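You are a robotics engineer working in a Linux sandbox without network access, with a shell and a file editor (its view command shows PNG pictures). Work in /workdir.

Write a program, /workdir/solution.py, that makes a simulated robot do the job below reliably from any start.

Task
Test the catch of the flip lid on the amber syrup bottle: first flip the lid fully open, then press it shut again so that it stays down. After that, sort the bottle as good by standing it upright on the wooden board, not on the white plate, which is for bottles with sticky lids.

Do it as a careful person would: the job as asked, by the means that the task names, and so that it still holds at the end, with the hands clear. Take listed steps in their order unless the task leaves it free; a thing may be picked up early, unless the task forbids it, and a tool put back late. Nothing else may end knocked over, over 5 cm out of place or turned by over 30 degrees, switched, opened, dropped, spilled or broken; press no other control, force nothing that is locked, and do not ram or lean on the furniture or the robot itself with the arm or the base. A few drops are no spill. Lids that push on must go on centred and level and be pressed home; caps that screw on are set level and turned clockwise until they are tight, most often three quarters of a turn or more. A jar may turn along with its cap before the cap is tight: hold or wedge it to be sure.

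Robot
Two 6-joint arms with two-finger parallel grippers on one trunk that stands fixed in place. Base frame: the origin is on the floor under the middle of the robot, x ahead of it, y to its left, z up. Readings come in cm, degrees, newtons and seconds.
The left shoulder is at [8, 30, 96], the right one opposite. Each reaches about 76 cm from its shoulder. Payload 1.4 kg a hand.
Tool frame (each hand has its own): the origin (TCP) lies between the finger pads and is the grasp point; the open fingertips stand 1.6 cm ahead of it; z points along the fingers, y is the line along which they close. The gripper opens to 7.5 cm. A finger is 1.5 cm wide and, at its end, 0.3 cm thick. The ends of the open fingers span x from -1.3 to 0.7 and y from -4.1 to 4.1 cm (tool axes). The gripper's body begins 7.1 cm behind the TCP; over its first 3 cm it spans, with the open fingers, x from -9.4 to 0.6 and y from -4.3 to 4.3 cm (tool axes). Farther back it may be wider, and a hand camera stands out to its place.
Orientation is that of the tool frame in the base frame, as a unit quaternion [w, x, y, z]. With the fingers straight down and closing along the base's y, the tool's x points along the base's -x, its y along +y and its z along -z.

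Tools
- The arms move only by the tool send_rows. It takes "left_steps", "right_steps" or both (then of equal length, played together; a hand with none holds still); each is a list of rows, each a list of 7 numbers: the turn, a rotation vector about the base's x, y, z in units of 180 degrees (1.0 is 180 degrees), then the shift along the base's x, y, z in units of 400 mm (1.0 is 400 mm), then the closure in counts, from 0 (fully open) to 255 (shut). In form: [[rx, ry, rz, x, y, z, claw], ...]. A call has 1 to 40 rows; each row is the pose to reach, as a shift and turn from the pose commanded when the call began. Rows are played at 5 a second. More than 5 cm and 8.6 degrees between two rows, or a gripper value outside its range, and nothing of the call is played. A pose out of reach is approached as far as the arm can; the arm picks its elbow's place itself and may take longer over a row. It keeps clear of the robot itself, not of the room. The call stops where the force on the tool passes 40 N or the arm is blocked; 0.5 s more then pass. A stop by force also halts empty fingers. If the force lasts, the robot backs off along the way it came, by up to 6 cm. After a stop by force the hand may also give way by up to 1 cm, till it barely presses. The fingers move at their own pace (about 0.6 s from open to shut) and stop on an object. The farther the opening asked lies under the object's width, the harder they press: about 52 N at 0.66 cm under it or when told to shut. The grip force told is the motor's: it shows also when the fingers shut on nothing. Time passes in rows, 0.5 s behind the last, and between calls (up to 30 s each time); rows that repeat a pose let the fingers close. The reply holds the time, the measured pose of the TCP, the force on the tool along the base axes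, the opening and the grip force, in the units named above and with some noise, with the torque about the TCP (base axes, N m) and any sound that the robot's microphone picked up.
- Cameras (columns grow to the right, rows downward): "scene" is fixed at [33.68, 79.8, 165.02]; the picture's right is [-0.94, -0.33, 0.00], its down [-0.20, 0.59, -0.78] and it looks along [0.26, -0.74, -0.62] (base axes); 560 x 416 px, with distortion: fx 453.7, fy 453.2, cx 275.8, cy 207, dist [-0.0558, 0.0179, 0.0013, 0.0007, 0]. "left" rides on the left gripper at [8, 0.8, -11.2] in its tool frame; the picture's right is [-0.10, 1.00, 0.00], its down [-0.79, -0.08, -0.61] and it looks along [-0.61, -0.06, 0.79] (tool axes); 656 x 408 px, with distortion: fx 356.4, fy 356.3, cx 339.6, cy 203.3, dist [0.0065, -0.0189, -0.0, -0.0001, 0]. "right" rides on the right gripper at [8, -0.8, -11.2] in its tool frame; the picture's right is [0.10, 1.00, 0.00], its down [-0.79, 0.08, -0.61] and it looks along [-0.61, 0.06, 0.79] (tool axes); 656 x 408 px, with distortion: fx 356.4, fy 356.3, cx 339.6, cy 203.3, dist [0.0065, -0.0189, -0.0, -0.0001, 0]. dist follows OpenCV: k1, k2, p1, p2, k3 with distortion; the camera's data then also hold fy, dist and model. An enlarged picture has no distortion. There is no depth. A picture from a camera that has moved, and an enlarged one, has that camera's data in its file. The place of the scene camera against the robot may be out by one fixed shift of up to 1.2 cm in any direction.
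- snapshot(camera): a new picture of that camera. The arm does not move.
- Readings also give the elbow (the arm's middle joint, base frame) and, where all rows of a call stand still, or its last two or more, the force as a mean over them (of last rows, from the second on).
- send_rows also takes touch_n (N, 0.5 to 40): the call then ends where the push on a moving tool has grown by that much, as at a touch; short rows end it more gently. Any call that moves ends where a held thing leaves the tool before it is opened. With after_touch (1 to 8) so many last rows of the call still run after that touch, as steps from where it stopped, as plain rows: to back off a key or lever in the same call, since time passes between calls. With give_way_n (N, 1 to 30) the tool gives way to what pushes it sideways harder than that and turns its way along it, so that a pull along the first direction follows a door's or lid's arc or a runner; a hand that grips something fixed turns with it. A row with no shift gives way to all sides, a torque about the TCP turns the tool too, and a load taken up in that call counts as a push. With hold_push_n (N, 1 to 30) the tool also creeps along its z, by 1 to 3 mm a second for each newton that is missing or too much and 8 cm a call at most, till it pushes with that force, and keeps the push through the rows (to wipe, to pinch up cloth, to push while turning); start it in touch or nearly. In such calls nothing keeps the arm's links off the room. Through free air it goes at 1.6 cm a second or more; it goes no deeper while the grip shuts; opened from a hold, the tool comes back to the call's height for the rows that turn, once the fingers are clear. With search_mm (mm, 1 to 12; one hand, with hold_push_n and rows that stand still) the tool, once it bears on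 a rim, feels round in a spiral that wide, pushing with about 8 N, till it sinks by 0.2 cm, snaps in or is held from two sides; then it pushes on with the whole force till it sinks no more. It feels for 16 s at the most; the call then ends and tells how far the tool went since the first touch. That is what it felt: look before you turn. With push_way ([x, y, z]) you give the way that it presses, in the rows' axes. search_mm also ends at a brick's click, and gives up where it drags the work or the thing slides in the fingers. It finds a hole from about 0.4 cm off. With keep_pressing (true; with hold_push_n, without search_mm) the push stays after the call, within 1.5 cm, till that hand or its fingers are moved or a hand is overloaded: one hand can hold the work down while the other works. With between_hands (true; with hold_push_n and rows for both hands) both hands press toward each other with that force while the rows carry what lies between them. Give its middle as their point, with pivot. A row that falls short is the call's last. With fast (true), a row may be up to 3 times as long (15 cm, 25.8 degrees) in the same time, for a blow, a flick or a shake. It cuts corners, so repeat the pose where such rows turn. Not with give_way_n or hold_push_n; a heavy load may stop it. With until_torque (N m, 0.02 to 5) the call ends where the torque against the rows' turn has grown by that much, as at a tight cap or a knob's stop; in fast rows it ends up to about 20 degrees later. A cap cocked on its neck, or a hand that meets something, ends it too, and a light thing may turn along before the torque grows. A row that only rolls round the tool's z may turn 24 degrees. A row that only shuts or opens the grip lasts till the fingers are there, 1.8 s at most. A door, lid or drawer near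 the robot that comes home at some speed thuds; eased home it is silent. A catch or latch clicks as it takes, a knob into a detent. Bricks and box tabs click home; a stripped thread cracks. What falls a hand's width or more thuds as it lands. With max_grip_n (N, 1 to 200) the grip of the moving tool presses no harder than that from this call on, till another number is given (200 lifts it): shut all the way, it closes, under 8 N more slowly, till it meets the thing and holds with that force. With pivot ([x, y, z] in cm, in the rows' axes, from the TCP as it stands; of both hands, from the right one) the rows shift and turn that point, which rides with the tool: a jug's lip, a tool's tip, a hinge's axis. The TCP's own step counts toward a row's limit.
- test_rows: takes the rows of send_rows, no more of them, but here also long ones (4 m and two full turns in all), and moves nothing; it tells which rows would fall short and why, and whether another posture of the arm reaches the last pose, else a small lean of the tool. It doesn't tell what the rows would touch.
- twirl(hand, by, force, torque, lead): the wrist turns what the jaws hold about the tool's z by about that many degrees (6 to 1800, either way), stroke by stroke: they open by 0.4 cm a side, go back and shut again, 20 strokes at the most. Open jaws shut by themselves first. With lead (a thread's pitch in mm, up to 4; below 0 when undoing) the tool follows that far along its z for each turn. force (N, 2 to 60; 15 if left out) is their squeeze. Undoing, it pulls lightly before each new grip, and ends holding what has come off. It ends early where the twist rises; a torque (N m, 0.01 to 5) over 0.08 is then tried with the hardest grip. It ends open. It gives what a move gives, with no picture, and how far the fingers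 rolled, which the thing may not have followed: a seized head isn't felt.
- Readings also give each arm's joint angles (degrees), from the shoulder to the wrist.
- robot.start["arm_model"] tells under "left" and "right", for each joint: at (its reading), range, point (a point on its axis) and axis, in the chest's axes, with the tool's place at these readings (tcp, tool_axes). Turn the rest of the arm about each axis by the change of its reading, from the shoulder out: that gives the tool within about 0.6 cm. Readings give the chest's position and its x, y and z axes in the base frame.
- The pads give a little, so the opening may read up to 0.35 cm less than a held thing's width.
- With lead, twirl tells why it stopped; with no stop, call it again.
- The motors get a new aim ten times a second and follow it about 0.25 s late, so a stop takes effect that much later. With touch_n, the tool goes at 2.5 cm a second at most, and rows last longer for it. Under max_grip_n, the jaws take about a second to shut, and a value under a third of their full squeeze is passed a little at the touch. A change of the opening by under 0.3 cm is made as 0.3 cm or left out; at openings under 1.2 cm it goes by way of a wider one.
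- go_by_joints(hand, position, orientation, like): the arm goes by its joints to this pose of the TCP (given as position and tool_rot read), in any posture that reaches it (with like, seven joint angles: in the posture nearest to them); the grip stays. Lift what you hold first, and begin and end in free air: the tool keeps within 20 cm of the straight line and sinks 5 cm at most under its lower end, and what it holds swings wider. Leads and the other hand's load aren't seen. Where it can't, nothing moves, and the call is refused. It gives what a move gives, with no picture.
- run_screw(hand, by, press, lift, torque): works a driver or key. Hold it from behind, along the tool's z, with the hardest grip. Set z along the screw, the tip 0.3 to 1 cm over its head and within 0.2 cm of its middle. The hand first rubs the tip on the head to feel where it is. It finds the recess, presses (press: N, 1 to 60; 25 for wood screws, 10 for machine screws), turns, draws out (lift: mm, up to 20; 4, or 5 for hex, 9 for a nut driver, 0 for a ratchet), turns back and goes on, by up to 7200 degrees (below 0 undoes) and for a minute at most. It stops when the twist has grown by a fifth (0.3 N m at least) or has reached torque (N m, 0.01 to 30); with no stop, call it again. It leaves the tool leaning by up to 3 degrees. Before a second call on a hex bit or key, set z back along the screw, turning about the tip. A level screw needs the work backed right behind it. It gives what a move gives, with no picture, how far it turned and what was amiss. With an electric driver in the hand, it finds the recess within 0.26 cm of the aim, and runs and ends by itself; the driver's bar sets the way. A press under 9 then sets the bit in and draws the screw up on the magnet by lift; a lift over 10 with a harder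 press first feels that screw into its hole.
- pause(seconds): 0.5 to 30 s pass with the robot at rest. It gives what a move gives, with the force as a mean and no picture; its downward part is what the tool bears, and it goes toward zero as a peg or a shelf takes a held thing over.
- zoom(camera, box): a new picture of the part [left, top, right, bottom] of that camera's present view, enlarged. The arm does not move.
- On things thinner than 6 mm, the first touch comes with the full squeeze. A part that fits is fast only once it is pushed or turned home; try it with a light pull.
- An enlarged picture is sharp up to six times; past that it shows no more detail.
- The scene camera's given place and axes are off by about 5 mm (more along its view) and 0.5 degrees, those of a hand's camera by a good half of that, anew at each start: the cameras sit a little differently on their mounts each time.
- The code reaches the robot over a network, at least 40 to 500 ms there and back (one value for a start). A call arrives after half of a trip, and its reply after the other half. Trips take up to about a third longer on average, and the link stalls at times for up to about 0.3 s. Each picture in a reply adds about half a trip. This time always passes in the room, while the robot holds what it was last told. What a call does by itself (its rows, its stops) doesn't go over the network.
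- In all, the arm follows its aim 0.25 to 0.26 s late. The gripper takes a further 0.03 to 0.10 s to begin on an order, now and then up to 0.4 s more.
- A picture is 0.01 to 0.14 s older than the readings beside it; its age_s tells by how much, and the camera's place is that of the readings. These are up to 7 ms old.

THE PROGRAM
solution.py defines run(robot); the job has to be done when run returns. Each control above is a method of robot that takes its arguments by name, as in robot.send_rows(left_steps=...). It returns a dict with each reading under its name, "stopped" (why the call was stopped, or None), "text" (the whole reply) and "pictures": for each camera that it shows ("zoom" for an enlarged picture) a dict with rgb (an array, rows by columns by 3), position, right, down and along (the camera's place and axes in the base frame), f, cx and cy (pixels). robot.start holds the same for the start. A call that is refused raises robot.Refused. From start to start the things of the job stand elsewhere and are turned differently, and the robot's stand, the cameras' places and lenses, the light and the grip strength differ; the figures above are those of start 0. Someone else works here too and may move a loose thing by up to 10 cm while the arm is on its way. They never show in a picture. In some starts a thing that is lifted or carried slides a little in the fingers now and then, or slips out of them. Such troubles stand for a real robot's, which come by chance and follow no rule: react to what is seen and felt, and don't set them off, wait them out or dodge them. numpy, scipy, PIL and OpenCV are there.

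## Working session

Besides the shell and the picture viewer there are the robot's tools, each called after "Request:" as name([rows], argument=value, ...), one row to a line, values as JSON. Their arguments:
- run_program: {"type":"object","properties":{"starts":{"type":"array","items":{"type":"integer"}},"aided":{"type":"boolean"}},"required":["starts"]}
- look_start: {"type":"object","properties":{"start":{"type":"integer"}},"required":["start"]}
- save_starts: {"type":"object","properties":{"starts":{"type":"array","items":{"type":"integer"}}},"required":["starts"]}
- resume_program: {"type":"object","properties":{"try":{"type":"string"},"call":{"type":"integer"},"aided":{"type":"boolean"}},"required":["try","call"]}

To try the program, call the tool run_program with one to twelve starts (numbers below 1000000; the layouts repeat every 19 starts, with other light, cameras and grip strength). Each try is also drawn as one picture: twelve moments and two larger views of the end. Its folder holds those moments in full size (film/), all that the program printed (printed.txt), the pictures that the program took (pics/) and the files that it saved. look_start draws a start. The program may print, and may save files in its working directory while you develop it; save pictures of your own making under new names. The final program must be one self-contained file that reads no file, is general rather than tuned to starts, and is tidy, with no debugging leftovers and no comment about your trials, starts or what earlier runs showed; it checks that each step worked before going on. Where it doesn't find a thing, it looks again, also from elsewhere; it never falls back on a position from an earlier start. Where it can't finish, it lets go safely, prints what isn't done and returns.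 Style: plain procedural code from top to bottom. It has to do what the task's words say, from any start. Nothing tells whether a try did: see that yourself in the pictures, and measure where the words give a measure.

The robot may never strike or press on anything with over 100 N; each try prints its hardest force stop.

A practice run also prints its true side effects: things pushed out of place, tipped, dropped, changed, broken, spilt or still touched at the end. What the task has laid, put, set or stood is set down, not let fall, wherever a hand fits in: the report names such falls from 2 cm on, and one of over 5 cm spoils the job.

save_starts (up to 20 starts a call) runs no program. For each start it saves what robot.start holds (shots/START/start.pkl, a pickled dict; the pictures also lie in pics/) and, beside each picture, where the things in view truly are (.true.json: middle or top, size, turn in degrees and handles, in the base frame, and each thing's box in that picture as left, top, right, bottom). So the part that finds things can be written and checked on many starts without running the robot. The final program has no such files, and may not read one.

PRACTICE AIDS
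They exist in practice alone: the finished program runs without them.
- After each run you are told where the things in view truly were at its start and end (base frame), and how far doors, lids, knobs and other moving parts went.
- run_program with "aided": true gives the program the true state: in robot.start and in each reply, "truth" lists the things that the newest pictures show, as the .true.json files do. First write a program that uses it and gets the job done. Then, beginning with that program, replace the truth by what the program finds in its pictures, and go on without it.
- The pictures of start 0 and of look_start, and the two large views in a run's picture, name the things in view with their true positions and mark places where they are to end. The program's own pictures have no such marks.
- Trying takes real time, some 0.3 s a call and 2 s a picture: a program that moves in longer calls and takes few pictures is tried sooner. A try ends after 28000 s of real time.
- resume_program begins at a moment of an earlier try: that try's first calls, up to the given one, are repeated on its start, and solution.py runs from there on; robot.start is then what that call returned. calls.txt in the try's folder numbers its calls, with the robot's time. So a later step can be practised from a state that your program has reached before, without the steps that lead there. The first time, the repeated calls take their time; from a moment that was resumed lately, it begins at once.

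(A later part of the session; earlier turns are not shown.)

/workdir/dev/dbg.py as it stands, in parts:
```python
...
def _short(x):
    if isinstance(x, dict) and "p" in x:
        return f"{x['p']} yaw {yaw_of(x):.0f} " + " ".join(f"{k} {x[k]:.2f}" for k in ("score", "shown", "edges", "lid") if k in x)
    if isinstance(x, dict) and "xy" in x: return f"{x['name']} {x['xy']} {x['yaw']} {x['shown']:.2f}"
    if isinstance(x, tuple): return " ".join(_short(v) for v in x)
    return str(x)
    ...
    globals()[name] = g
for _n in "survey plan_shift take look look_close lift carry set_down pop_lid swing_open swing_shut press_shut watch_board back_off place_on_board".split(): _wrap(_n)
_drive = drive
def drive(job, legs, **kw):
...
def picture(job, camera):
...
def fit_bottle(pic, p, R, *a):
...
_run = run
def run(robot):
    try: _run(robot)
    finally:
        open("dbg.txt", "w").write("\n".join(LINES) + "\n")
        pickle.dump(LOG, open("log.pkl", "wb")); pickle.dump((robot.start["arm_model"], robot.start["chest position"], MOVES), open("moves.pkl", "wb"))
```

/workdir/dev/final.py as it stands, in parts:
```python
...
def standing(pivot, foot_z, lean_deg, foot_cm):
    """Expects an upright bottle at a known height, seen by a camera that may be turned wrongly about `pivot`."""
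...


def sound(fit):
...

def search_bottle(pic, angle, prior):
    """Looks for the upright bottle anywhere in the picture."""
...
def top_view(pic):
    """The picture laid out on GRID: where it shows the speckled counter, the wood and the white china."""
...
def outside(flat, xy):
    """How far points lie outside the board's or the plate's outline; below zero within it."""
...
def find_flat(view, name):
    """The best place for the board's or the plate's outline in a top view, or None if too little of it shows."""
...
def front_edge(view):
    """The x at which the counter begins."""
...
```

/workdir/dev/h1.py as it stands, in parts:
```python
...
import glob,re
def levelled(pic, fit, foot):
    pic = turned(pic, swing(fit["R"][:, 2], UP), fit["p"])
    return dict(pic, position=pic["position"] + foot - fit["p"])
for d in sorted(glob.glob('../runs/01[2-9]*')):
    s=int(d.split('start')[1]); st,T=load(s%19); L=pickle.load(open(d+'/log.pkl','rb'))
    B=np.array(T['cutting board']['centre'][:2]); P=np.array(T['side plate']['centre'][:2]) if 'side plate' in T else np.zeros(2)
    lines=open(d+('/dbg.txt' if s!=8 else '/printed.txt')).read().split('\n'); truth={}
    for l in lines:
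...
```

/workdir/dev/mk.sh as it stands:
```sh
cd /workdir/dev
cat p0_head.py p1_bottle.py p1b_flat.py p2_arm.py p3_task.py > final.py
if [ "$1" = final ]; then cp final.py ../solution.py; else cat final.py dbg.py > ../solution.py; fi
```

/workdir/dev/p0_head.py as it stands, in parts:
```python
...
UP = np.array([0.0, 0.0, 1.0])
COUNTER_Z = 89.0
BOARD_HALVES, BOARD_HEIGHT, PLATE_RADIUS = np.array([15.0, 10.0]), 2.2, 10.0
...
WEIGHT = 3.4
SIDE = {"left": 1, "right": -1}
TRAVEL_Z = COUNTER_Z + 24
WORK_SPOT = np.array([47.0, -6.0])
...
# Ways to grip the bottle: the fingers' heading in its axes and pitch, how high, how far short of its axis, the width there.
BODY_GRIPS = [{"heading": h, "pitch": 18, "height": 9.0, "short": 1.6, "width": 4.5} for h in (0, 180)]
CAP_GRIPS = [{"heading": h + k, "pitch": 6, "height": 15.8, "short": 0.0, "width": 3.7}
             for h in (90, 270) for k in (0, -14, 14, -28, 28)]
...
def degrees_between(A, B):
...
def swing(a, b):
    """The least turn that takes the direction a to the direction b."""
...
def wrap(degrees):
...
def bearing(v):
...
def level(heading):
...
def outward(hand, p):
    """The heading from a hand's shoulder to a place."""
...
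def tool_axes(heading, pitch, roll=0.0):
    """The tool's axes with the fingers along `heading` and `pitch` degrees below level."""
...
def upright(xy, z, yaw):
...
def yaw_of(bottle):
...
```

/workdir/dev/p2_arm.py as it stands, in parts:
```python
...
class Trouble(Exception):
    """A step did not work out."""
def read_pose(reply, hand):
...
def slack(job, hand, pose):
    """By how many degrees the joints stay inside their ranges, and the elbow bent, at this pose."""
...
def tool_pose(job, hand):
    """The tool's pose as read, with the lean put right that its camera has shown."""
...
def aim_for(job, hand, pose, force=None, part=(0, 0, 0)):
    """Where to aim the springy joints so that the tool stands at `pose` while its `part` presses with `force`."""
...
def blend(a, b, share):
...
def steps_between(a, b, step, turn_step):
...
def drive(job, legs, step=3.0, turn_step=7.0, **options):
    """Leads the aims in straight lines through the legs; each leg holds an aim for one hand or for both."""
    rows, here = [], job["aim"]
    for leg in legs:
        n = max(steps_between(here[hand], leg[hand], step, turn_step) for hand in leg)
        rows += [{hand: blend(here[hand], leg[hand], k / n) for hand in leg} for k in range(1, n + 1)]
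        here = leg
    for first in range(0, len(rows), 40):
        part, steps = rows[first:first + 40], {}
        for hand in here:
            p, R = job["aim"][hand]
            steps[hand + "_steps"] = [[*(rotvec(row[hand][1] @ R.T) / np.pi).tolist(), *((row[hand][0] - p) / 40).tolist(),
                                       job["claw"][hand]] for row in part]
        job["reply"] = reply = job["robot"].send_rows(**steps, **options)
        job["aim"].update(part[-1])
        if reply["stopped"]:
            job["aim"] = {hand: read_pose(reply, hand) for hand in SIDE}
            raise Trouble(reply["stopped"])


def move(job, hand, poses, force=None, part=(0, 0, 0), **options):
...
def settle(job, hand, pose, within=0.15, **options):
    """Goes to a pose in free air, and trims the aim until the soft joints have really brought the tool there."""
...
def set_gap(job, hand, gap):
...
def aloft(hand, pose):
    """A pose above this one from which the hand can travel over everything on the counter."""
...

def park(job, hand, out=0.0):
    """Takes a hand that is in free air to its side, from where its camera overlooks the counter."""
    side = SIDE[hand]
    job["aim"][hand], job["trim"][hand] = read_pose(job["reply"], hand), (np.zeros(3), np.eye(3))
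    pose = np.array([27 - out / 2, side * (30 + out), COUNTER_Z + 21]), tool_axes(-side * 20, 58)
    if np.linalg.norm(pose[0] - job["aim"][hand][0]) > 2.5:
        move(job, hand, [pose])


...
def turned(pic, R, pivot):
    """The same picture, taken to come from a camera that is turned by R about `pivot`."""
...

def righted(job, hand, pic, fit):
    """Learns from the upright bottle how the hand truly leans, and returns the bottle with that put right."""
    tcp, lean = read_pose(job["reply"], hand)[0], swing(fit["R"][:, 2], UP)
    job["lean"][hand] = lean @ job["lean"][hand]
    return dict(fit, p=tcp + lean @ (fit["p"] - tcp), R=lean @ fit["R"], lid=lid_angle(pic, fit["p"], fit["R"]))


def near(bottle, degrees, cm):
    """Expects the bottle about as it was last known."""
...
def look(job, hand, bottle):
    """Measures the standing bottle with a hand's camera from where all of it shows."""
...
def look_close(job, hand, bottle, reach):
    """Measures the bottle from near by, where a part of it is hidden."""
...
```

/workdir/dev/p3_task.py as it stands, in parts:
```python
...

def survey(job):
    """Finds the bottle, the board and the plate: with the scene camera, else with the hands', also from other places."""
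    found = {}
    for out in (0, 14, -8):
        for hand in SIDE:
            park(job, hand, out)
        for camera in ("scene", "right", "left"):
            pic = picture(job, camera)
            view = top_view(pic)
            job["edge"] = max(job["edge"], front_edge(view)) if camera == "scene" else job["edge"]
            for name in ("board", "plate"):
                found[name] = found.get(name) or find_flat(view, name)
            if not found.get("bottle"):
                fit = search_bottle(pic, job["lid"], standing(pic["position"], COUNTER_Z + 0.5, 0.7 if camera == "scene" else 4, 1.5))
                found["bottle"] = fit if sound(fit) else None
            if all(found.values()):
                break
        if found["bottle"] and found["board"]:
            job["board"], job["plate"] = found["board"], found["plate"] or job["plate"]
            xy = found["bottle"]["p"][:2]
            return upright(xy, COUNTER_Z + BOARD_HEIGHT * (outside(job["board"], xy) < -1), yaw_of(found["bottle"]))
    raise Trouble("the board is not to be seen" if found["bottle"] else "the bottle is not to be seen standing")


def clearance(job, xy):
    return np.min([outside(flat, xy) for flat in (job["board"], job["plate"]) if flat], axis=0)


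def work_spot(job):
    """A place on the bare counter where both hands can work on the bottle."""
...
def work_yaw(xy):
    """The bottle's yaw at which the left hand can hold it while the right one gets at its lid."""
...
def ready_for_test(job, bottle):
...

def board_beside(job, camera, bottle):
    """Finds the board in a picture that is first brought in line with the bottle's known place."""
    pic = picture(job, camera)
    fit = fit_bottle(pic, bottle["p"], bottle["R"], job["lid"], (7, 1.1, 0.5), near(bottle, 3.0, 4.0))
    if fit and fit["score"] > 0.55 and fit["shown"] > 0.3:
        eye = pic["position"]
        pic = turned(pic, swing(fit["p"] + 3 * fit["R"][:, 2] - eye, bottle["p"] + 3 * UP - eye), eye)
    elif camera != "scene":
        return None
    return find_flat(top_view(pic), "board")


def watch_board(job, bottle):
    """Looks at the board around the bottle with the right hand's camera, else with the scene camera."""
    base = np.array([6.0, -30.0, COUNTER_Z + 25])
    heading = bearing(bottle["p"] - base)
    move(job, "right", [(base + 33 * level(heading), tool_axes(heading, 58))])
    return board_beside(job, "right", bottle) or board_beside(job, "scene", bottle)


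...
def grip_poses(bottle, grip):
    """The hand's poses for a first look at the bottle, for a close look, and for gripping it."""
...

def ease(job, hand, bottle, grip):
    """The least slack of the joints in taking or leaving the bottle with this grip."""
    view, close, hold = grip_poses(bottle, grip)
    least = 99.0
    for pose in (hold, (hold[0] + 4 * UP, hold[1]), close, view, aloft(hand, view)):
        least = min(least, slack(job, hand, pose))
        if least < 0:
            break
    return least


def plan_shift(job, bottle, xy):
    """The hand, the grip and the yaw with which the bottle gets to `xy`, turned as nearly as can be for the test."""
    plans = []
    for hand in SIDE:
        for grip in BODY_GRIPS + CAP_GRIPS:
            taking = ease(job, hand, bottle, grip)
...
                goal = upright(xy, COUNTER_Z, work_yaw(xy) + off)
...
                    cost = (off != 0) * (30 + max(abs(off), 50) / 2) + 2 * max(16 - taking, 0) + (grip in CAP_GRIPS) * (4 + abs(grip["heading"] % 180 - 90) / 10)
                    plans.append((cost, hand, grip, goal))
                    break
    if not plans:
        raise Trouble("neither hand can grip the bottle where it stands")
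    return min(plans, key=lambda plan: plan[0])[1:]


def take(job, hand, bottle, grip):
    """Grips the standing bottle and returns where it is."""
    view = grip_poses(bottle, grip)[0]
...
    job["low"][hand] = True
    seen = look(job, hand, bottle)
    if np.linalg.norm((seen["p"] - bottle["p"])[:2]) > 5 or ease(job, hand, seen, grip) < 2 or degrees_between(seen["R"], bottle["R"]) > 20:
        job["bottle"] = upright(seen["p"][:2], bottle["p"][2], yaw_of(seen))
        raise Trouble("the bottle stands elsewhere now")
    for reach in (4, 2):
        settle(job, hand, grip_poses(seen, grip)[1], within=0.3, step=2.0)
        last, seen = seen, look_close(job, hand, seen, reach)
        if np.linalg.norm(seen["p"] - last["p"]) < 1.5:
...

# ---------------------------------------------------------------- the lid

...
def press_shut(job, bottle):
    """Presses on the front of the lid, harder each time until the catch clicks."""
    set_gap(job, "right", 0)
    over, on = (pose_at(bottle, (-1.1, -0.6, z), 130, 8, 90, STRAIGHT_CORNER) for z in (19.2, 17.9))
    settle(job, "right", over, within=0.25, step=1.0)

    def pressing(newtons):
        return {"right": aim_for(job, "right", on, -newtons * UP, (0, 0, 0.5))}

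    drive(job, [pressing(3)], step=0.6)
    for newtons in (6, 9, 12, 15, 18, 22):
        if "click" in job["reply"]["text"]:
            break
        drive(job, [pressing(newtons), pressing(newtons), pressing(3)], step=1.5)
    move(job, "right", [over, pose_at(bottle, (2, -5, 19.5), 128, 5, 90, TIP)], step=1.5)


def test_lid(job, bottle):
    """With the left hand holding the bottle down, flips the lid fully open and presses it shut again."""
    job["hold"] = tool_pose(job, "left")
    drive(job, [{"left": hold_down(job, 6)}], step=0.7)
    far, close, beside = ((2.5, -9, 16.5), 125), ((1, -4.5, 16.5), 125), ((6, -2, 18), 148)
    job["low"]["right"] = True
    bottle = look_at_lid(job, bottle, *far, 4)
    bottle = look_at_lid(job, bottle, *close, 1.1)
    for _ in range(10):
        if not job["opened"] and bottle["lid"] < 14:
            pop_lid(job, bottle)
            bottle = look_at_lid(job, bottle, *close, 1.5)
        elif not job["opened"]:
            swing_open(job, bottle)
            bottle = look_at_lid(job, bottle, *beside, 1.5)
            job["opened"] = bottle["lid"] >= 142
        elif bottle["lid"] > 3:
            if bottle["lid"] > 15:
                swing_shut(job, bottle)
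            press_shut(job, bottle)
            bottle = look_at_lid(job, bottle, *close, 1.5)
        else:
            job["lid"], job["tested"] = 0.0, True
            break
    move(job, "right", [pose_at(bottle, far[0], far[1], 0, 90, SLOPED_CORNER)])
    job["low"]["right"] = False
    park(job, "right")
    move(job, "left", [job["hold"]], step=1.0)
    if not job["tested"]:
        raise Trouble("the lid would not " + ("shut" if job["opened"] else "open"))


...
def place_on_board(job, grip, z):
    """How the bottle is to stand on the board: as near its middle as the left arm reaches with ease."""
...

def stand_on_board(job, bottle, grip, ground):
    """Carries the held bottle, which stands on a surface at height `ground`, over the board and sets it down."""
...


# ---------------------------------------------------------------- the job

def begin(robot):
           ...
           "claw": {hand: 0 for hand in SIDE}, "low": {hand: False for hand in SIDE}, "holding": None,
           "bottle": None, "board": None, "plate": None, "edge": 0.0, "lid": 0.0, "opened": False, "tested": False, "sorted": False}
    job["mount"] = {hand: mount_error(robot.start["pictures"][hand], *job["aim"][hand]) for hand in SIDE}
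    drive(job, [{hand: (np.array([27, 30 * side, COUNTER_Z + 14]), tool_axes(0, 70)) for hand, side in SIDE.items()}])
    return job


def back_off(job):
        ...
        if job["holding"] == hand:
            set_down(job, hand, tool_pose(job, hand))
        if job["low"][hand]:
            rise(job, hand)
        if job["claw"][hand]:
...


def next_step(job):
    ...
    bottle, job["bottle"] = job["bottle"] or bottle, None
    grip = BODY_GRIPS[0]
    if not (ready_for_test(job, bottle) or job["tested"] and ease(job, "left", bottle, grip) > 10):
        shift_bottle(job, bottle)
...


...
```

```bash
cd /workdir/dev; python3 - <<'EOF'
def sub(f, a, b):
    s=open(f).read(); assert a in s, (f,a); open(f,'w').write(s.replace(a,b))
sub('p0_head.py','''BODY_GRIPS = [{"heading": h, "pitch": 18, "height": 9.0, "short": 1.6, "width": 4.5} for h in (0, 180)]
''','''BODY_GRIPS = [{"heading": h, "pitch": 18, "height": 9.0, "short": 0.5, "width": 4.5} for h in (0, 180)]
STEADYING_GRIP = dict(BODY_GRIPS[0], short=1.6)
''')
sub('p2_arm.py','''        if reply["stopped"]:
            job["aim"] = {hand: read_pose(reply, hand) for hand in SIDE}
            raise Trouble(reply["stopped"])
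''','''        job["clicked"] |= "click" in reply["text"]
        if reply["stopped"]:
            job["aim"] = {hand: read_pose(reply, hand) for hand in SIDE}
            raise Trouble(reply["stopped"])
        if "out of reach" in reply["text"]:
            job["aim"].update({hand: read_pose(reply, hand) for hand in here})
            raise Trouble("a pose is out of reach")
''')
sub('p2_arm.py','''def park(job, hand, out=0.0):
    """Takes a hand that is in free air to its side, from where its camera overlooks the counter."""
    side = SIDE[hand]
    job["aim"][hand], job["trim"][hand] = read_pose(job["reply"], hand), (np.zeros(3), np.eye(3))
    pose = np.array([27 - out / 2, side * (30 + out), COUNTER_Z + 21]), tool_axes(-side * 20, 58)
    if np.linalg.norm(pose[0] - job["aim"][hand][0]) > 2.5:
        move(job, hand, [pose])
''','''def park(job, hand, inward=0.0):
    """Takes a hand that is in free air to its side, from where its camera overlooks the counter."""
    job["trim"][hand], job["lean"][hand] = (np.zeros(3), np.eye(3)), np.eye(3)
    pose = np.array([28, SIDE[hand] * (30 - inward), COUNTER_Z + 21]), tool_axes(-SIDE[hand] * (20 + inward / 4), 58)
    if np.linalg.norm(pose[0] - job["aim"][hand][0]) > 1:
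        move(job, hand, [pose])
''')
sub('p2_arm.py','''def righted(job''','''def levelled(pic, fit, foot):
    """The picture with its camera so placed that the bottle in it stands upright at `foot`."""
    pic = turned(pic, swing(fit["R"][:, 2], UP), fit["p"])
    return dict(pic, position=pic["position"] + foot - fit["p"])


def righted(job''')
s=open('p3_task.py').read()
a=s.index('def survey(job)'); b=s.index('def clearance')
s=s[:a]+'''def overlook(job, camera):
    """The standing bottle, the board and the plate, as far as one camera shows them."""
    pic = picture(job, camera)
    eye = pic["position"]
    fit = search_bottle(pic, job["lid"], standing(eye, COUNTER_Z + 0.5, 4.0 if camera in SIDE else 0.7, 1.5))
    if sound(fit):
        xy = (eye + swing(fit["R"][:, 2], UP) @ (fit["p"] - eye))[:2] if camera in SIDE else fit["p"][:2]
        bottle = upright(xy, ground(job, xy), yaw_of(fit))
        pic = levelled(pic, fit, bottle["p"]) if camera in SIDE else pic
    elif camera in SIDE:
        return {}
    view = top_view(pic)
    return {"bottle": bottle if sound(fit) else None, "board": find_flat(view, "board"), "plate": find_flat(view, "plate")}


def survey(job):
    """Finds the bottle, the board and the plate: with the scene camera, else with the hands', also from other places."""
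    found = {}
    for inward in (0, -12, 14):
        for hand in SIDE:
            park(job, hand, inward)
        for camera in ("scene", "left", "right"):
            for name, thing in overlook(job, camera).items():
                if thing and (name not in found or found[name].get("shown", 1) < 0.55 < thing.get("shown", 0)):
                    found[name] = thing
            if len(found) == 3 and found["board"]["shown"] > 0.55:
                break
        if "bottle" in found and "board" in found:
            job["board"], job["plate"] = found["board"], found.get("plate", job["plate"])
            xy = found["bottle"]["p"][:2]
            return upright(xy, ground(job, xy), yaw_of(found["bottle"]))
    raise Trouble("the board is not to be seen" if "bottle" in found else "the bottle is not to be seen standing")


def ground(job, xy):
    return COUNTER_Z + BOARD_HEIGHT * bool(job["board"] and outside(job["board"], xy) < -1)


'''+s[b:]
a=s.index('def board_beside'); b=s.index('def watch_board')
s=s[:a]+'''def board_beside(job, camera, bottle):
    """Finds the board in a picture that is first brought in line with the bottle's known place."""
    pic = picture(job, camera)
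    fit = fit_bottle(pic, bottle["p"], bottle["R"], job["lid"], (7, 1.1, 0.5, 0.2), near(bottle, 3.0, 4.0))
    if not fit or fit["score"] < 0.55 or fit["edges"] < 0.35:
        return None
    return find_flat(top_view(levelled(pic, fit, bottle["p"])), "board")


'''+s[b:]
a=s.index('def ease(job'); b=s.index('# ---------------------------------------------------------------- the lid')
s=s[:a]+'''def ease(job, hand, bottle, grip):
    """The least slack of the joints in taking or leaving the bottle with this grip; reaching across counts against it."""
    view, close, hold = grip_poses(bottle, grip)
    least = 3 * (SIDE[hand] * view[0][1] + 16)
    for pose in (hold, (hold[0] + 5 * UP, hold[1]), close, view, aloft(hand, view)):
        if least > 0:
            least = min(least, slack(job, hand, pose))
    return least


def plan_shift(job, bottle, xy):
    """The hand, the grip and the bottle's pose at `xy` with which it is turned as nearly as can be for the test."""
    plans = []
    for hand in SIDE:
        for grip in BODY_GRIPS + CAP_GRIPS:
            taking = ease(job, hand, bottle, grip)
            for off in sorted(range(-180, 180, 10), key=abs) if taking > 4 else ():
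                goal = upright(xy, COUNTER_Z, work_yaw(xy) + off)
                if abs(wrap(yaw_of(goal) + grip["heading"] - outward(hand, xy))) < 70 and ease(job, hand, goal, grip) > 14:
                    cost = (off != 0) * (30 + max(abs(off), 50) / 2) + 3 * max(20 - taking, 0)
                    plans.append((cost + (grip in CAP_GRIPS) * (8 + abs(grip["heading"] % 180 - 90) / 10), hand, grip, goal))
                    break
    if not plans:
        raise Trouble("neither hand can grip the bottle where it stands")
    return min(plans, key=lambda plan: plan[0])[1:]


def take(job, hand, bottle, grip):
    """Grips the standing bottle and returns where it is."""
    view = grip_poses(bottle, grip)[0]
    move(job, hand, [aloft(hand, view), view])
    job["low"][hand] = True
    seen = look(job, hand, bottle)
    there = upright(seen["p"][:2], ground(job, seen["p"][:2]), yaw_of(seen))
    if np.linalg.norm(there["p"] - bottle["p"]) > 6 or degrees_between(there["R"], bottle["R"]) > 20 or ease(job, hand, there, grip) < 2:
        job["bottle"] = there
        raise Trouble("the bottle stands elsewhere now")
    for reach in (4, 2):
        settle(job, hand, grip_poses(seen, grip)[1], within=0.3, step=2.0)
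        last, seen = seen, look_close(job, hand, seen, reach)
        if np.linalg.norm(seen["p"] - last["p"]) < 1.5:
            break
    settle(job, hand, grip_poses(seen, grip)[2], within=0.25, step=1.0)
    look_held(job, hand, seen, grip)
    job["holding"] = hand
    set_gap(job, hand, 0)
    if not -0.6 < job["reply"][hand + "_finger_gap"] - grip["width"] < 0.8:
        raise Trouble("the fingers have missed the bottle")
    look_held(job, hand, seen, grip)
    return seen


def look_held(job, hand, seen, grip):
    p, R = tool_pose(job, hand)
    q, S = grip_poses(seen, grip)[2]
    bottle = {"p": p + R @ S.T @ (seen["p"] - q), "R": R @ S.T @ seen["R"]}
    fit = fit_bottle(picture(job, hand), bottle["p"], bottle["R"], job["lid"], (1.5, 0.5, 0.2), near(bottle, 5.0, 1.0))
    return fit and dict(fit, p=seen["R"].T @ S @ R.T @ (fit["p"] + grip["height"] * fit["R"][:, 2] - p), R=seen["R"].T @ S @ R.T @ fit["R"])


def check_hold(job, hand, grip):
    if job["reply"][hand + "_finger_gap"] < grip["width"] - 1.2:
        raise Trouble("the bottle has slipped from the fingers")


def lift(job, hand, pose):
    """Raises the bottle to this pose of the hand, with a brief extra pull against the joints' friction."""
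    for extra in (1.2, 1.9, 2.6, 3.3, 4.0):
        drive(job, [{hand: aim_for(job, hand, pose, (WEIGHT + more) * UP)} for more in (extra, extra, extra, 0)], step=0.9)
        if tool_pose(job, hand)[0][2] > pose[0][2] - 0.7:
            return
    raise Trouble("the bottle does not come up")


def carry(job, hand, grip, start, goal):
    """Carries the bottle from one pose of the hand to another, keeping the sagging arm to its way."""
    n = steps_between(start, goal, 8, 35)
    for k in range(1, n + 1):
        pose = blend(start, goal, k / n)
        move(job, hand, [pose], WEIGHT * UP, step=1.5, turn_step=5)
        check_hold(job, hand, grip)
        shift, twist = job["trim"][hand]
        job["trim"][hand] = np.clip(shift + 0.5 * (pose[0] - tool_pose(job, hand)[0]), -0.8, 0.8), twist


def set_down(job, hand, pose):
    """Lowers the bottle until it stands."""
    drive(job, [{hand: aim_for(job, hand, pose, force * UP)} for force in (WEIGHT, 0.0, -1.5)], step=0.6)


def let_go(job, hand):
    """Opens the fingers gently and draws them back."""
    move(job, hand, [tool_pose(job, hand)], step=1.0)
    set_gap(job, hand, job["reply"][hand + "_finger_gap"] + 0.7)
    set_gap(job, hand, 7.5)
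    job["holding"] = None
    p, R = tool_pose(job, hand)
    move(job, hand, [(p - 7 * level(bearing(R[:, 2])) + 0.5 * UP, R)], step=1.5)


def rise(job, hand):
    p, R = tool_pose(job, hand)
    move(job, hand, [aloft(hand, (p - 4 * level(bearing(R[:, 2])), R))])
    job["low"][hand] = False


def raised(pose, height):
    return pose[0] + height * UP, pose[1]


def shift_bottle(job, bottle):
    """Stands the bottle on the work spot, turned so that the hands can get at its lid, or more nearly so."""
    hand, grip, goal = plan_shift(job, bottle, work_spot(job))
    seen = take(job, hand, bottle, grip)
    way = np.linspace(bottle["p"][:2], goal["p"][:2], 12)
    height = HOVER + BOARD_HEIGHT * (clearance(job, way).min() < 6.5)
    goal["p"][2] += seen["p"][2] - bottle["p"][2]
    start, end = grip_poses(seen, grip)[2], grip_poses(goal, grip)[2]
    start, over = raised(start, COUNTER_Z + height - bottle["p"][2]), raised(end, height)
    lift(job, hand, start)
    carry(job, hand, grip, start, over)
    look_held(job, hand, seen, grip)
    set_down(job, hand, end)
    let_go(job, hand)
    rise(job, hand)


'''+s[b:]
s=s.replace('''        if "click" in job["reply"]["text"]:
            break''','''        if job["clicked"]:
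            break''')
s=s.replace('''    job["hold"] = tool_pose(job, "left")
''','''    bottle = take(job, "left", bottle, STEADYING_GRIP)
    job["hold"] = tool_pose(job, "left")
''')
s=s.replace('''            job["opened"] = bottle["lid"] >= 142
        elif bottle["lid"] > 3:''','''            job["opened"], job["clicked"] = bottle["lid"] >= 142, False
        elif bottle["lid"] > 6 or not job["clicked"]:''')
s=s.replace('''    move(job, "left", [job["hold"]], step=1.0)
''','''    let_go(job, "left")
    rise(job, "left")
''')
a=s.index('def stand_on_board'); b=s.index('# ---------------------------------------------------------------- the job')
s=s[:a]+'''def stand_on_board(job, bottle, grip):
    """Carries the bottle over the middle of the board, sets it down, and sees whether it stands well."""
    seen = take(job, "left", bottle, grip)
    top = COUNTER_Z + BOARD_HEIGHT
    here = raised(grip_poses(seen, grip)[2], top + HOVER - bottle["p"][2])
    lift(job, "left", here)
    for _ in range(4):
        goal = place_on_board(job, grip, top + seen["p"][2] - bottle["p"][2])
        end = grip_poses(goal, grip)[2]
        carry(job, "left", grip, here, raised(end, HOVER))
        here, last = raised(end, HOVER), job["board"]
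        hanging = np.r_[goal["p"][:2], top] + tool_pose(job, "left")[0] - end[0]
        job["board"] = watch_board(job, dict(goal, p=hanging)) or last
        if np.linalg.norm(job["board"]["xy"] - last["xy"]) < 1.6:
            break
    look_held(job, "left", seen, grip)
    set_down(job, "left", end)
    let_go(job, "left")
    move(job, "left", [grip_poses(goal, grip)[0]])
    seen = look(job, "left", goal)
    rise(job, "left")
    park(job, "left")
    job["board"] = watch_board(job, dict(seen, p=np.r_[seen["p"][:2], top])) or job["board"]
    park(job, "right")
    job["sorted"] = outside(job["board"], seen["p"][:2]) < -4


'''+s[b:]
s=s.replace('''"edge": 0.0, "lid": 0.0, "opened": False,''','''"lid": 0.0, "opened": False, "clicked": False,''')
s=s.replace('''    drive(job, [{hand: (np.array([27''','''    job["edge"] = front_edge(top_view(robot.start["pictures"]["scene"]))
    drive(job, [{hand: (np.array([27''')
s=s.replace('''            set_down(job, hand, tool_pose(job, hand))
''','''            set_down(job, hand, tool_pose(job, hand))
            let_go(job, hand)
''')
a=s.index('    grip = BODY_GRIPS[0]\n'); b=s.index('def run(robot)')
s=s[:a]+'''    if not job["tested"] and ready_for_test(job, bottle):
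        test_lid(job, bottle)
    elif job["tested"] and ease(job, "left", bottle, BODY_GRIPS[0]) > 10:
        stand_on_board(job, bottle, BODY_GRIPS[0])
    else:
        shift_bottle(job, bottle)


'''+s[b:]
s=s.replace("    for _ in range(10):\n        try:","    for _ in range(16):\n        try:")
open('p3_task.py','w').write(s)
sub('p0_head.py','TRAVEL_Z = COUNTER_Z + 24','TRAVEL_Z, HOVER = COUNTER_Z + 24, 2.3')
sub('dbg.py','look look_close lift','look look_close look_held lift')
sub('dbg.py','''        return f"{x['p']} yaw {yaw_of(x):.0f} "''','''        return f"{x['p']} yaw {yaw_of(x):.0f} up {np.degrees(x['R'][:2, 2]).round(1)} "''')
EOF
bash mk.sh; python3 pl.py | cut -c1-150
```

```text
0 [61.3 -3.2] 38.0 spot [47. -6.] 19.2 | right 0 34 18 -18 | left 0 35 32 -78 || hold 32 r [20, 28, 36, 17, 32] board 0 1.4
1 [ 50.7 -11.8] 96.0 spot [46.5 -7. ] 10.7 | left 180 27 27 -179 | right 180 33 14 -99 | right 90 22 33 -79 || hold 32 r [18, 28, 36, 17, 32] board 0 
2 [ 48.8 -16.1] -90.0 spot [47. -6.] 12.5 | left 0 19 32 -78 || hold 32 r [20, 28, 36, 17, 32] board 0 0.4
3 [48.8 -8.9] -102.0 spot [47. -6.] 17.2 | right 90 24 34 -78 || hold 32 r [20, 28, 36, 17, 32] board 0 0.6
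4 [ 43.7 -14.4] -177.0 spot [47. -6.] 12.7 | right 180 25 14 -98 | right 90 23 34 -78 || hold 32 r [20, 28, 36, 17, 32] board 0 1.0
5 [50.   1.3] -99.0 spot [47. -6.] 14.8 | right 90 20 34 -78 || hold 32 r [20, 28, 36, 17, 32] board 0 0.3
6 [ 46.7 -11.4] -143.0 spot [47.5 -7.5] 10.7 | left 76 34 28 -80 || hold 31 r [20, 28, 36, 16, 31] board 0 0.3
7 [ 66.4 -10. ] 88.0 spot [47. -6.] 23.0 | right 256 31 25 172 | right 180 30 14 -98 | right 90 23 34 -78 || hold 32 r [20, 28, 36, 17, 32] board 0 1.
8 [54.   5.2] -48.0 spot [47. -6.] 12.0 | left 0 35 32 -78 || hold 32 r [20, 28, 36, 17, 32] board 0 0.3
9 [66.3 -0.1] -29.0 spot [47. -6.] 13.1 | left 0 35 32 -78 || hold 32 r [20, 28, 36, 17, 32] board 0 0.3
10 [45.5 -2.6] -20.0 spot [46.5 -5.5] 10.3 | left 0 35 32 -78 || hold 32 r [19, 28, 36, 17, 32] board 0 0.5
11 [ 57.9 -20.5] -49.0 spot [ 46. -18.] 10.6 | right 90 34 26 -90 || hold 28 r [12, 23, 38, 10, 27] board 0 0.5
12 [ 62.3 -13.5] -31.0 spot [47. -6.] 14.0 | right 90 25 34 -78 || hold 32 r [20, 28, 36, 17, 32] board 0 0.5
13 [59.2 -3.2] 50.0 spot [47. -6.] 13.7 | right 0 33 18 -18 | left 0 35 32 -78 || hold 32 r [20, 28, 36, 17, 32] board 0 0.7
14 [ 45.4 -20.5] 79.0 spot [46. -7.] 10.6 | right 270 28 20 161 | right 180 17 15 -99 | right 90 21 33 -79 || hold 32 r [17, 28, 36, 17, 32] board 0 1
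15 [51.9 -8.2] 84.0 spot [ 46. -12.] 10.6 | left 270 28 16 -4 | left 0 15 31 -84 || hold 31 r [14, 27, 37, 13, 30] board 0 0.8
16 [54.9  6.2] -5.0 spot [46.  -2.5] 10.5 | left 0 35 33 -75 || hold 33 r [21, 28, 35, 19, 33] board 0 0.3
17 [ 51.5 -16.3] 125.0 spot [ 46. -11.] 10.3 | left 180 34 17 177 | right 180 31 25 -113 | left 76 36 21 -83 || hold 31 r [14, 27, 37, 14, 30] board 0
18 [59.7  0.6] -8.0 spot [47. -6.] 11.5 | left 0 33 32 -78 || hold 32 r [20, 28, 36, 17, 32] board 0 0.5
```

Request:
run_program(starts=[1,14,21,23,24,29,31,32,34,35,36,37], aided=true)

```text
start 1: the program ran to its end; ended at 347 s after 193 calls; force stops 0; side effects: none; picture: runs/014_start1/film.png
truly, at the start (base frame, cm): cane syrup bottle flip lid middle [50.7, -11.8, 106.1], turned to -0.0 degrees (shut 0.0, open 150.0); cane syrup bottle middle [50.7, -11.8, 97.3], turned 96.0 degrees; cutting board middle [63.1, 16.4, 90.1], turned -159.0 degrees; side plate middle [57.1, -34.0, 90.0], turned 0.0 degrees; dish cabinet drawer middle [59.2, 2.5, 76.2], slid to 0.0 (shut 0.0, open 39.0)
truly, at the end (base frame, cm): cane syrup bottle flip lid middle [64.2, 16.5, 108.3], turned to -0.0 degrees (shut 0.0, open 150.0); cane syrup bottle middle [64.2, 16.6, 99.5], turned -8.0 degrees; cutting board middle [63.1, 16.4, 90.1], turned -159.0 degrees; side plate middle [57.1, -34.0, 90.0], turned 0.0 degrees
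truly, parts that move: cane syrup bottle flip lid turns from 0 (shut) to 150 (open) degrees: -0 at the start, -0 to 150 on the way, -0 at the end; dish cabinet drawer slides from 0 (shut) to 390 (open) mm: 0 at the start, 0 to 0 on the way, 0 at the end
The lid was flipped open and pressed shut, and the bottle stands on the board.

start 14: the program ran to its end; ended at 190 s after 130 calls; force stops 0; side effects: none; picture: runs/014_start14/film.png
truly, at the start (base frame, cm): cane syrup bottle flip lid middle [45.4, -20.5, 106.1], turned to -0.0 degrees (shut 0.0, open 150.0); cane syrup bottle middle [45.4, -20.5, 97.3], turned 79.0 degrees; cutting board middle [57.5, 16.5, 90.1], turned -128.0 degrees; side plate middle [48.3, -39.0, 90.0], turned 0.0 degrees; dish cabinet drawer middle [54.2, -2.5, 76.2], slid to 0.0 (shut 0.0, open 39.0)
truly, at the end (base frame, cm): cane syrup bottle flip lid middle [45.4, -20.5, 106.1], turned to -0.0 degrees (shut 0.0, open 150.0); cane syrup bottle middle [45.4, -20.5, 97.3], turned 79.0 degrees; cutting board middle [57.5, 16.5, 90.1], turned -128.0 degrees; side plate middle [48.3, -39.0, 90.0], turned 0.0 degrees
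truly, parts that move: cane syrup bottle flip lid turns from 0 (shut) to 150 (open) degrees: -0 at the start, -0 to -0 on the way, -0 at the end; dish cabinet drawer slides from 0 (shut) to 390 (open) mm: 0 at the start, 0 to 0 on the way, 0 at the end
Trying again: the bottle is not where it was
Trying again: the bottle is not where it was
Trying again: the bottle is not where it was
Trying again: the bottle is not where it was
Trying again: the bottle is not where it was
Trying again: the bottle is not where it was
Trying again: the bottle is not where it was
Trying again: the bottle is not where it was
Trying again: the bottle is not where it was
Trying again: the bottle is not where it was
Trying again: the bottle is not where it was
Trying again: the bottle is not where it was
Trying again: the bottle is not where it was
Trying again: the bottle is not where it was
Trying again: the bottle is not where it was
Trying again: the bottle is not where it was
Not done: opening the lid, shutting the lid, standing the bottle on the board

start 21: the program ran to its end; ended at 213 s after 137 calls; force stops 0; side effects: none; picture: runs/014_start21/film.png
truly, at the start (base frame, cm): cane syrup bottle flip lid middle [48.8, -16.1, 106.1], turned to -0.0 degrees (shut 0.0, open 150.0); cane syrup bottle middle [48.8, -16.1, 97.3], turned -90.0 degrees; cutting board middle [55.1, 18.7, 90.1], turned 132.0 degrees; side plate middle [50.4, -39.0, 90.0], turned 0.0 degrees; dish cabinet drawer middle [54.2, -2.5, 76.2], slid to 0.0 (shut 0.0, open 39.0)
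truly, at the end (base frame, cm): cane syrup bottle flip lid middle [54.7, 20.5, 108.3], turned to -0.0 degrees (shut 0.0, open 150.0); cane syrup bottle middle [54.7, 20.5, 99.5], turned -11.0 degrees; cutting board middle [55.1, 18.7, 90.1], turned 132.0 degrees; side plate middle [50.4, -39.0, 90.0], turned 0.0 degrees
truly, parts that move: cane syrup bottle flip lid turns from 0 (shut) to 150 (open) degrees: -0 at the start, -0 to 150 on the way, -0 at the end; dish cabinet drawer slides from 0 (shut) to 390 (open) mm: 0 at the start, 0 to 0 on the way, 0 at the end
The lid was flipped open and pressed shut, and the bottle stands on the board.

start 23: the program ran to its end; ended at 261 s after 145 calls; force stops 0; side effects: none; picture: runs/014_start23/film.png
truly, at the start (base frame, cm): cane syrup bottle flip lid middle [43.7, -14.4, 106.1], turned to -0.0 degrees (shut 0.0, open 150.0); cane syrup bottle middle [43.7, -14.4, 97.3], turned -177.0 degrees; cutting board middle [52.9, 22.0, 90.1], turned 93.0 degrees; side plate middle [48.1, -29.0, 90.0], turned 0.0 degrees; dish cabinet drawer middle [49.2, 7.5, 76.2], slid to 0.0 (shut 0.0, open 39.0)
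truly, at the end (base frame, cm): cane syrup bottle flip lid middle [52.8, 21.8, 108.3], turned to -0.0 degrees (shut 0.0, open 150.0); cane syrup bottle middle [52.8, 21.9, 99.5], turned -13.0 degrees; cutting board middle [52.9, 22.0, 90.1], turned 93.0 degrees; side plate middle [48.1, -29.0, 90.0], turned 0.0 degrees
truly, parts that move: cane syrup bottle flip lid turns from 0 (shut) to 150 (open) degrees: -0 at the start, -0 to 150 on the way, -0 at the end; dish cabinet drawer slides from 0 (shut) to 390 (open) mm: 0 at the start, 0 to 0 on the way, 0 at the end
The lid was flipped open and pressed shut, and the bottle stands on the board.

start 24: the program ran to its end; ended at 438 s after 293 calls; force stops 0; side effects: none; picture: runs/014_start24/film.png
truly, at the start (base frame, cm): cane syrup bottle flip lid middle [50.0, 1.3, 106.1], turned to -0.0 degrees (shut 0.0, open 150.0); cane syrup bottle middle [50.0, 1.3, 97.3], turned -99.0 degrees; cutting board middle [59.7, 24.8, 90.1], turned -79.0 degrees; side plate middle [65.0, -23.1, 90.0], turned 0.0 degrees; dish cabinet drawer middle [59.2, 2.5, 76.2], slid to 0.0 (shut 0.0, open 39.0)
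truly, at the end (base frame, cm): cane syrup bottle flip lid middle [61.3, 26.5, 108.3], turned to -0.0 degrees (shut 0.0, open 150.0); cane syrup bottle middle [61.3, 26.5, 99.5], turned -4.0 degrees; cutting board middle [59.7, 24.8, 90.1], turned -79.0 degrees; side plate middle [65.0, -23.1, 90.0], turned 0.0 degrees
truly, parts that move: cane syrup bottle flip lid turns from 0 (shut) to 150 (open) degrees: -0 at the start, -0 to 150 on the way, -0 at the end; dish cabinet drawer slides from 0 (shut) to 390 (open) mm: 0 at the start, 0 to 0 on the way, 0 at the end
Trying again: the lid would not open
The lid was flipped open and pressed shut, and the bottle stands on the board.

start 29: the program ran to its end; ended at 419 s after 259 calls; force stops 0; side effects: none; picture: runs/014_start29/film.png
truly, at the start (base frame, cm): cane syrup bottle flip lid middle [45.5, -2.6, 106.1], turned to -0.0 degrees (shut 0.0, open 150.0); cane syrup bottle middle [45.5, -2.6, 97.3], turned -20.0 degrees; cutting board middle [53.9, 22.4, 90.1], turned -58.0 degrees; side plate middle [60.0, -20.7, 90.0], turned 0.0 degrees; dish cabinet drawer middle [54.2, 2.5, 76.2], slid to 0.0 (shut 0.0, open 39.0)
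truly, at the end (base frame, cm): cane syrup bottle flip lid middle [52.6, 22.9, 108.3], turned to -0.0 degrees (shut 0.0, open 150.0); cane syrup bottle middle [52.6, 23.0, 99.5], turned -7.0 degrees; cutting board middle [53.9, 22.4, 90.1], turned -58.0 degrees; side plate middle [60.0, -20.7, 90.0], turned 0.0 degrees
truly, parts that move: cane syrup bottle flip lid turns from 0 (shut) to 150 (open) degrees: -0 at the start, -0 to 150 on the way, -0 at the end; dish cabinet drawer slides from 0 (shut) to 390 (open) mm: 0 at the start, 0 to 0 on the way, 0 at the end
Trying again: the lid would not open
The lid was flipped open and pressed shut, and the bottle stands on the board.

start 31: the program ran to its end; ended at 474 s after 298 calls; force stops 0; side effects: none; picture: runs/014_start31/film.png
truly, at the start (base frame, cm): cane syrup bottle flip lid middle [62.3, -13.5, 106.1], turned to -0.0 degrees (shut 0.0, open 150.0); cane syrup bottle middle [62.3, -13.5, 97.3], turned -31.0 degrees; cutting board middle [56.6, 24.5, 90.1], turned 107.0 degrees; side plate middle [55.0, -34.0, 90.0], turned 0.0 degrees; dish cabinet drawer middle [54.2, 2.5, 76.2], slid to 0.0 (shut 0.0, open 39.0)
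truly, at the end (base frame, cm): cane syrup bottle flip lid middle [53.8, 23.8, 108.3], turned to -0.0 degrees (shut 0.0, open 150.0); cane syrup bottle middle [53.8, 23.9, 99.5], turned -10.0 degrees; cutting board middle [56.6, 24.5, 90.1], turned 107.0 degrees; side plate middle [55.0, -34.0, 90.0], turned 0.0 degrees
truly, parts that move: cane syrup bottle flip lid turns from 0 (shut) to 150 (open) degrees: -0 at the start, -0 to 150 on the way, -0 at the end; dish cabinet drawer slides from 0 (shut) to 390 (open) mm: 0 at the start, 0 to 0 on the way, 0 at the end
Trying again: the bottle stands elsewhere now
Trying again: the lid would not open
The lid was flipped open and pressed shut, and the bottle stands on the board.

start 32: the program ran to its end; ended at 229 s after 150 calls; force stops 0; side effects: none; picture: runs/014_start32/film.png
truly, at the start (base frame, cm): cane syrup bottle flip lid middle [59.2, -3.2, 106.1], turned to -0.0 degrees (shut 0.0, open 150.0); cane syrup bottle middle [59.2, -3.2, 97.3], turned 50.0 degrees; cutting board middle [55.7, 24.4, 90.1], turned -68.0 degrees; side plate middle [60.0, -29.2, 90.0], turned 0.0 degrees; dish cabinet drawer middle [54.2, -2.5, 76.2], slid to 0.0 (shut 0.0, open 39.0)
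truly, at the end (base frame, cm): cane syrup bottle flip lid middle [55.2, 24.3, 108.3], turned to -0.0 degrees (shut 0.0, open 150.0); cane syrup bottle middle [55.2, 24.3, 99.5], turned -9.0 degrees; cutting board middle [55.7, 24.4, 90.1], turned -68.0 degrees; side plate middle [60.0, -29.2, 90.0], turned 0.0 degrees
truly, parts that move: cane syrup bottle flip lid turns from 0 (shut) to 150 (open) degrees: -0 at the start, -0 to 150 on the way, -0 at the end; dish cabinet drawer slides from 0 (shut) to 390 (open) mm: 0 at the start, 0 to 0 on the way, 0 at the end
The lid was flipped open and pressed shut, and the bottle stands on the board.

start 34: the program ran to its end; ended at 294 s after 170 calls; force stops 0; side effects: none; picture: runs/014_start34/film.png
truly, at the start (base frame, cm): cane syrup bottle flip lid middle [51.9, -8.2, 106.1], turned to -0.0 degrees (shut 0.0, open 150.0); cane syrup bottle middle [51.9, -8.2, 97.3], turned 84.0 degrees; cutting board middle [50.4, 16.1, 90.1], turned 120.0 degrees; side plate middle [48.2, -34.0, 90.0], turned 0.0 degrees; dish cabinet drawer middle [49.2, 2.5, 76.2], slid to 0.0 (shut 0.0, open 39.0)
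truly, at the end (base frame, cm): cane syrup bottle flip lid middle [51.9, -8.2, 106.1], turned to -0.0 degrees (shut 0.0, open 150.0); cane syrup bottle middle [51.9, -8.2, 97.3], turned 84.0 degrees; cutting board middle [50.4, 16.1, 90.1], turned 120.0 degrees; side plate middle [48.2, -34.0, 90.0], turned 0.0 degrees
truly, parts that move: cane syrup bottle flip lid turns from 0 (shut) to 150 (open) degrees: -0 at the start, -0 to -0 on the way, -0 at the end; dish cabinet drawer slides from 0 (shut) to 390 (open) mm: 0 at the start, 0 to 0 on the way, 0 at the end
Trying again: the bottle is not where it was
Trying again: the bottle is not where it was
Trying again: the bottle is not where it was
Trying again: the bottle is not where it was
Trying again: the bottle is not where it was
Trying again: the bottle is not where it was
Trying again: the bottle is not where it was
Trying again: the bottle is not where it was
Trying again: the bottle is not where it was
Trying again: the bottle is not where it was
Trying again: the bottle is not where it was
Trying again: the bottle is not where it was
Trying again: the bottle is not where it was
Trying again: the bottle is not where it was
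Trying again: the bottle is not where it was
Trying again: the bottle is not where it was
Not done: opening the lid, shutting the lid, standing the bottle on the board

start 35: the program ran to its end; ended at 200 s after 130 calls; force stops 0; side effects: none; picture: runs/014_start35/film.png
truly, at the start (base frame, cm): cane syrup bottle flip lid middle [54.9, 6.2, 106.1], turned to -0.0 degrees (shut 0.0, open 150.0); cane syrup bottle middle [54.9, 6.2, 97.3], turned -5.0 degrees; cutting board middle [65.3, 29.6, 90.1], turned -72.0 degrees; dish cabinet drawer middle [49.2, 7.5, 76.2], slid to 0.0 (shut 0.0, open 39.0); side plate middle [55.0, -20.9, 90.0], turned 0.0 degrees
truly, at the end (base frame, cm): cane syrup bottle flip lid middle [64.6, 32.6, 108.3], turned to -0.0 degrees (shut 0.0, open 150.0); cane syrup bottle middle [64.6, 32.6, 99.5], turned 4.0 degrees; cutting board middle [65.3, 29.6, 90.1], turned -72.0 degrees; side plate middle [55.0, -20.9, 90.0], turned 0.0 degrees
truly, parts that move: cane syrup bottle flip lid turns from 0 (shut) to 150 (open) degrees: -0 at the start, -0 to 150 on the way, -0 at the end; dish cabinet drawer slides from 0 (shut) to 390 (open) mm: 0 at the start, 0 to 0 on the way, 0 at the end
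The lid was flipped open and pressed shut, and the bottle stands on the board.

start 36: the program ran to its end; ended at 365 s after 223 calls; force stops 0; side effects: none; picture: runs/014_start36/film.png
truly, at the start (base frame, cm): cane syrup bottle flip lid middle [51.5, -16.3, 106.1], turned to -0.0 degrees (shut 0.0, open 150.0); cane syrup bottle middle [51.5, -16.3, 97.3], turned 125.0 degrees; cutting board middle [61.1, 12.3, 90.1], turned 15.0 degrees; side plate middle [60.0, -34.2, 90.0], turned 0.0 degrees; dish cabinet drawer middle [54.2, -2.5, 76.2], slid to 0.0 (shut 0.0, open 39.0)
truly, at the end (base frame, cm): cane syrup bottle flip lid middle [59.8, 12.7, 108.3], turned to -0.0 degrees (shut 0.0, open 150.0); cane syrup bottle middle [59.8, 12.7, 99.5], turned -15.0 degrees; cutting board middle [61.1, 12.3, 90.1], turned 15.0 degrees; side plate middle [60.0, -34.2, 90.0], turned 0.0 degrees
truly, parts that move: cane syrup bottle flip lid turns from 0 (shut) to 150 (open) degrees: -0 at the start, -0 to 150 on the way, -0 at the end; dish cabinet drawer slides from 0 (shut) to 390 (open) mm: 0 at the start, 0 to 0 on the way, 0 at the end
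Trying again: stopped in row 7 (left hand): the held thing left the tool; the commanded pose is now the measured one
Trying again: stopped in row 11 (left hand): the held thing left the tool; the commanded pose is now the measured one
The lid was flipped open and pressed shut, and the bottle stands on the board.

start 37: the program ran to its end; ended at 202 s after 127 calls; force stops 0; side effects: none; picture: runs/014_start37/film.png
truly, at the start (base frame, cm): cane syrup bottle flip lid middle [59.7, 0.6, 106.1], turned to -0.0 degrees (shut 0.0, open 150.0); cane syrup bottle middle [59.7, 0.6, 97.3], turned -8.0 degrees; cutting board middle [71.0, 30.4, 90.1], turned 92.0 degrees; side plate middle [60.0, -23.1, 90.0], turned 0.0 degrees; dish cabinet drawer middle [54.2, 2.5, 76.2], slid to 0.0 (shut 0.0, open 39.0)
truly, at the end (base frame, cm): cane syrup bottle flip lid middle [70.9, 29.0, 108.3], turned to -0.0 degrees (shut 0.0, open 150.0); cane syrup bottle middle [70.9, 29.0, 99.5], turned -1.0 degrees; cutting board middle [71.0, 30.4, 90.1], turned 92.0 degrees; side plate middle [60.0, -23.1, 90.0], turned 0.0 degrees
truly, parts that move: cane syrup bottle flip lid turns from 0 (shut) to 150 (open) degrees: -0 at the start, -0 to 150 on the way, -0 at the end; dish cabinet drawer slides from 0 (shut) to 390 (open) mm: 0 at the start, 0 to 0 on the way, 0 at the end
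The lid was flipped open and pressed shut, and the bottle stands on the board.
```

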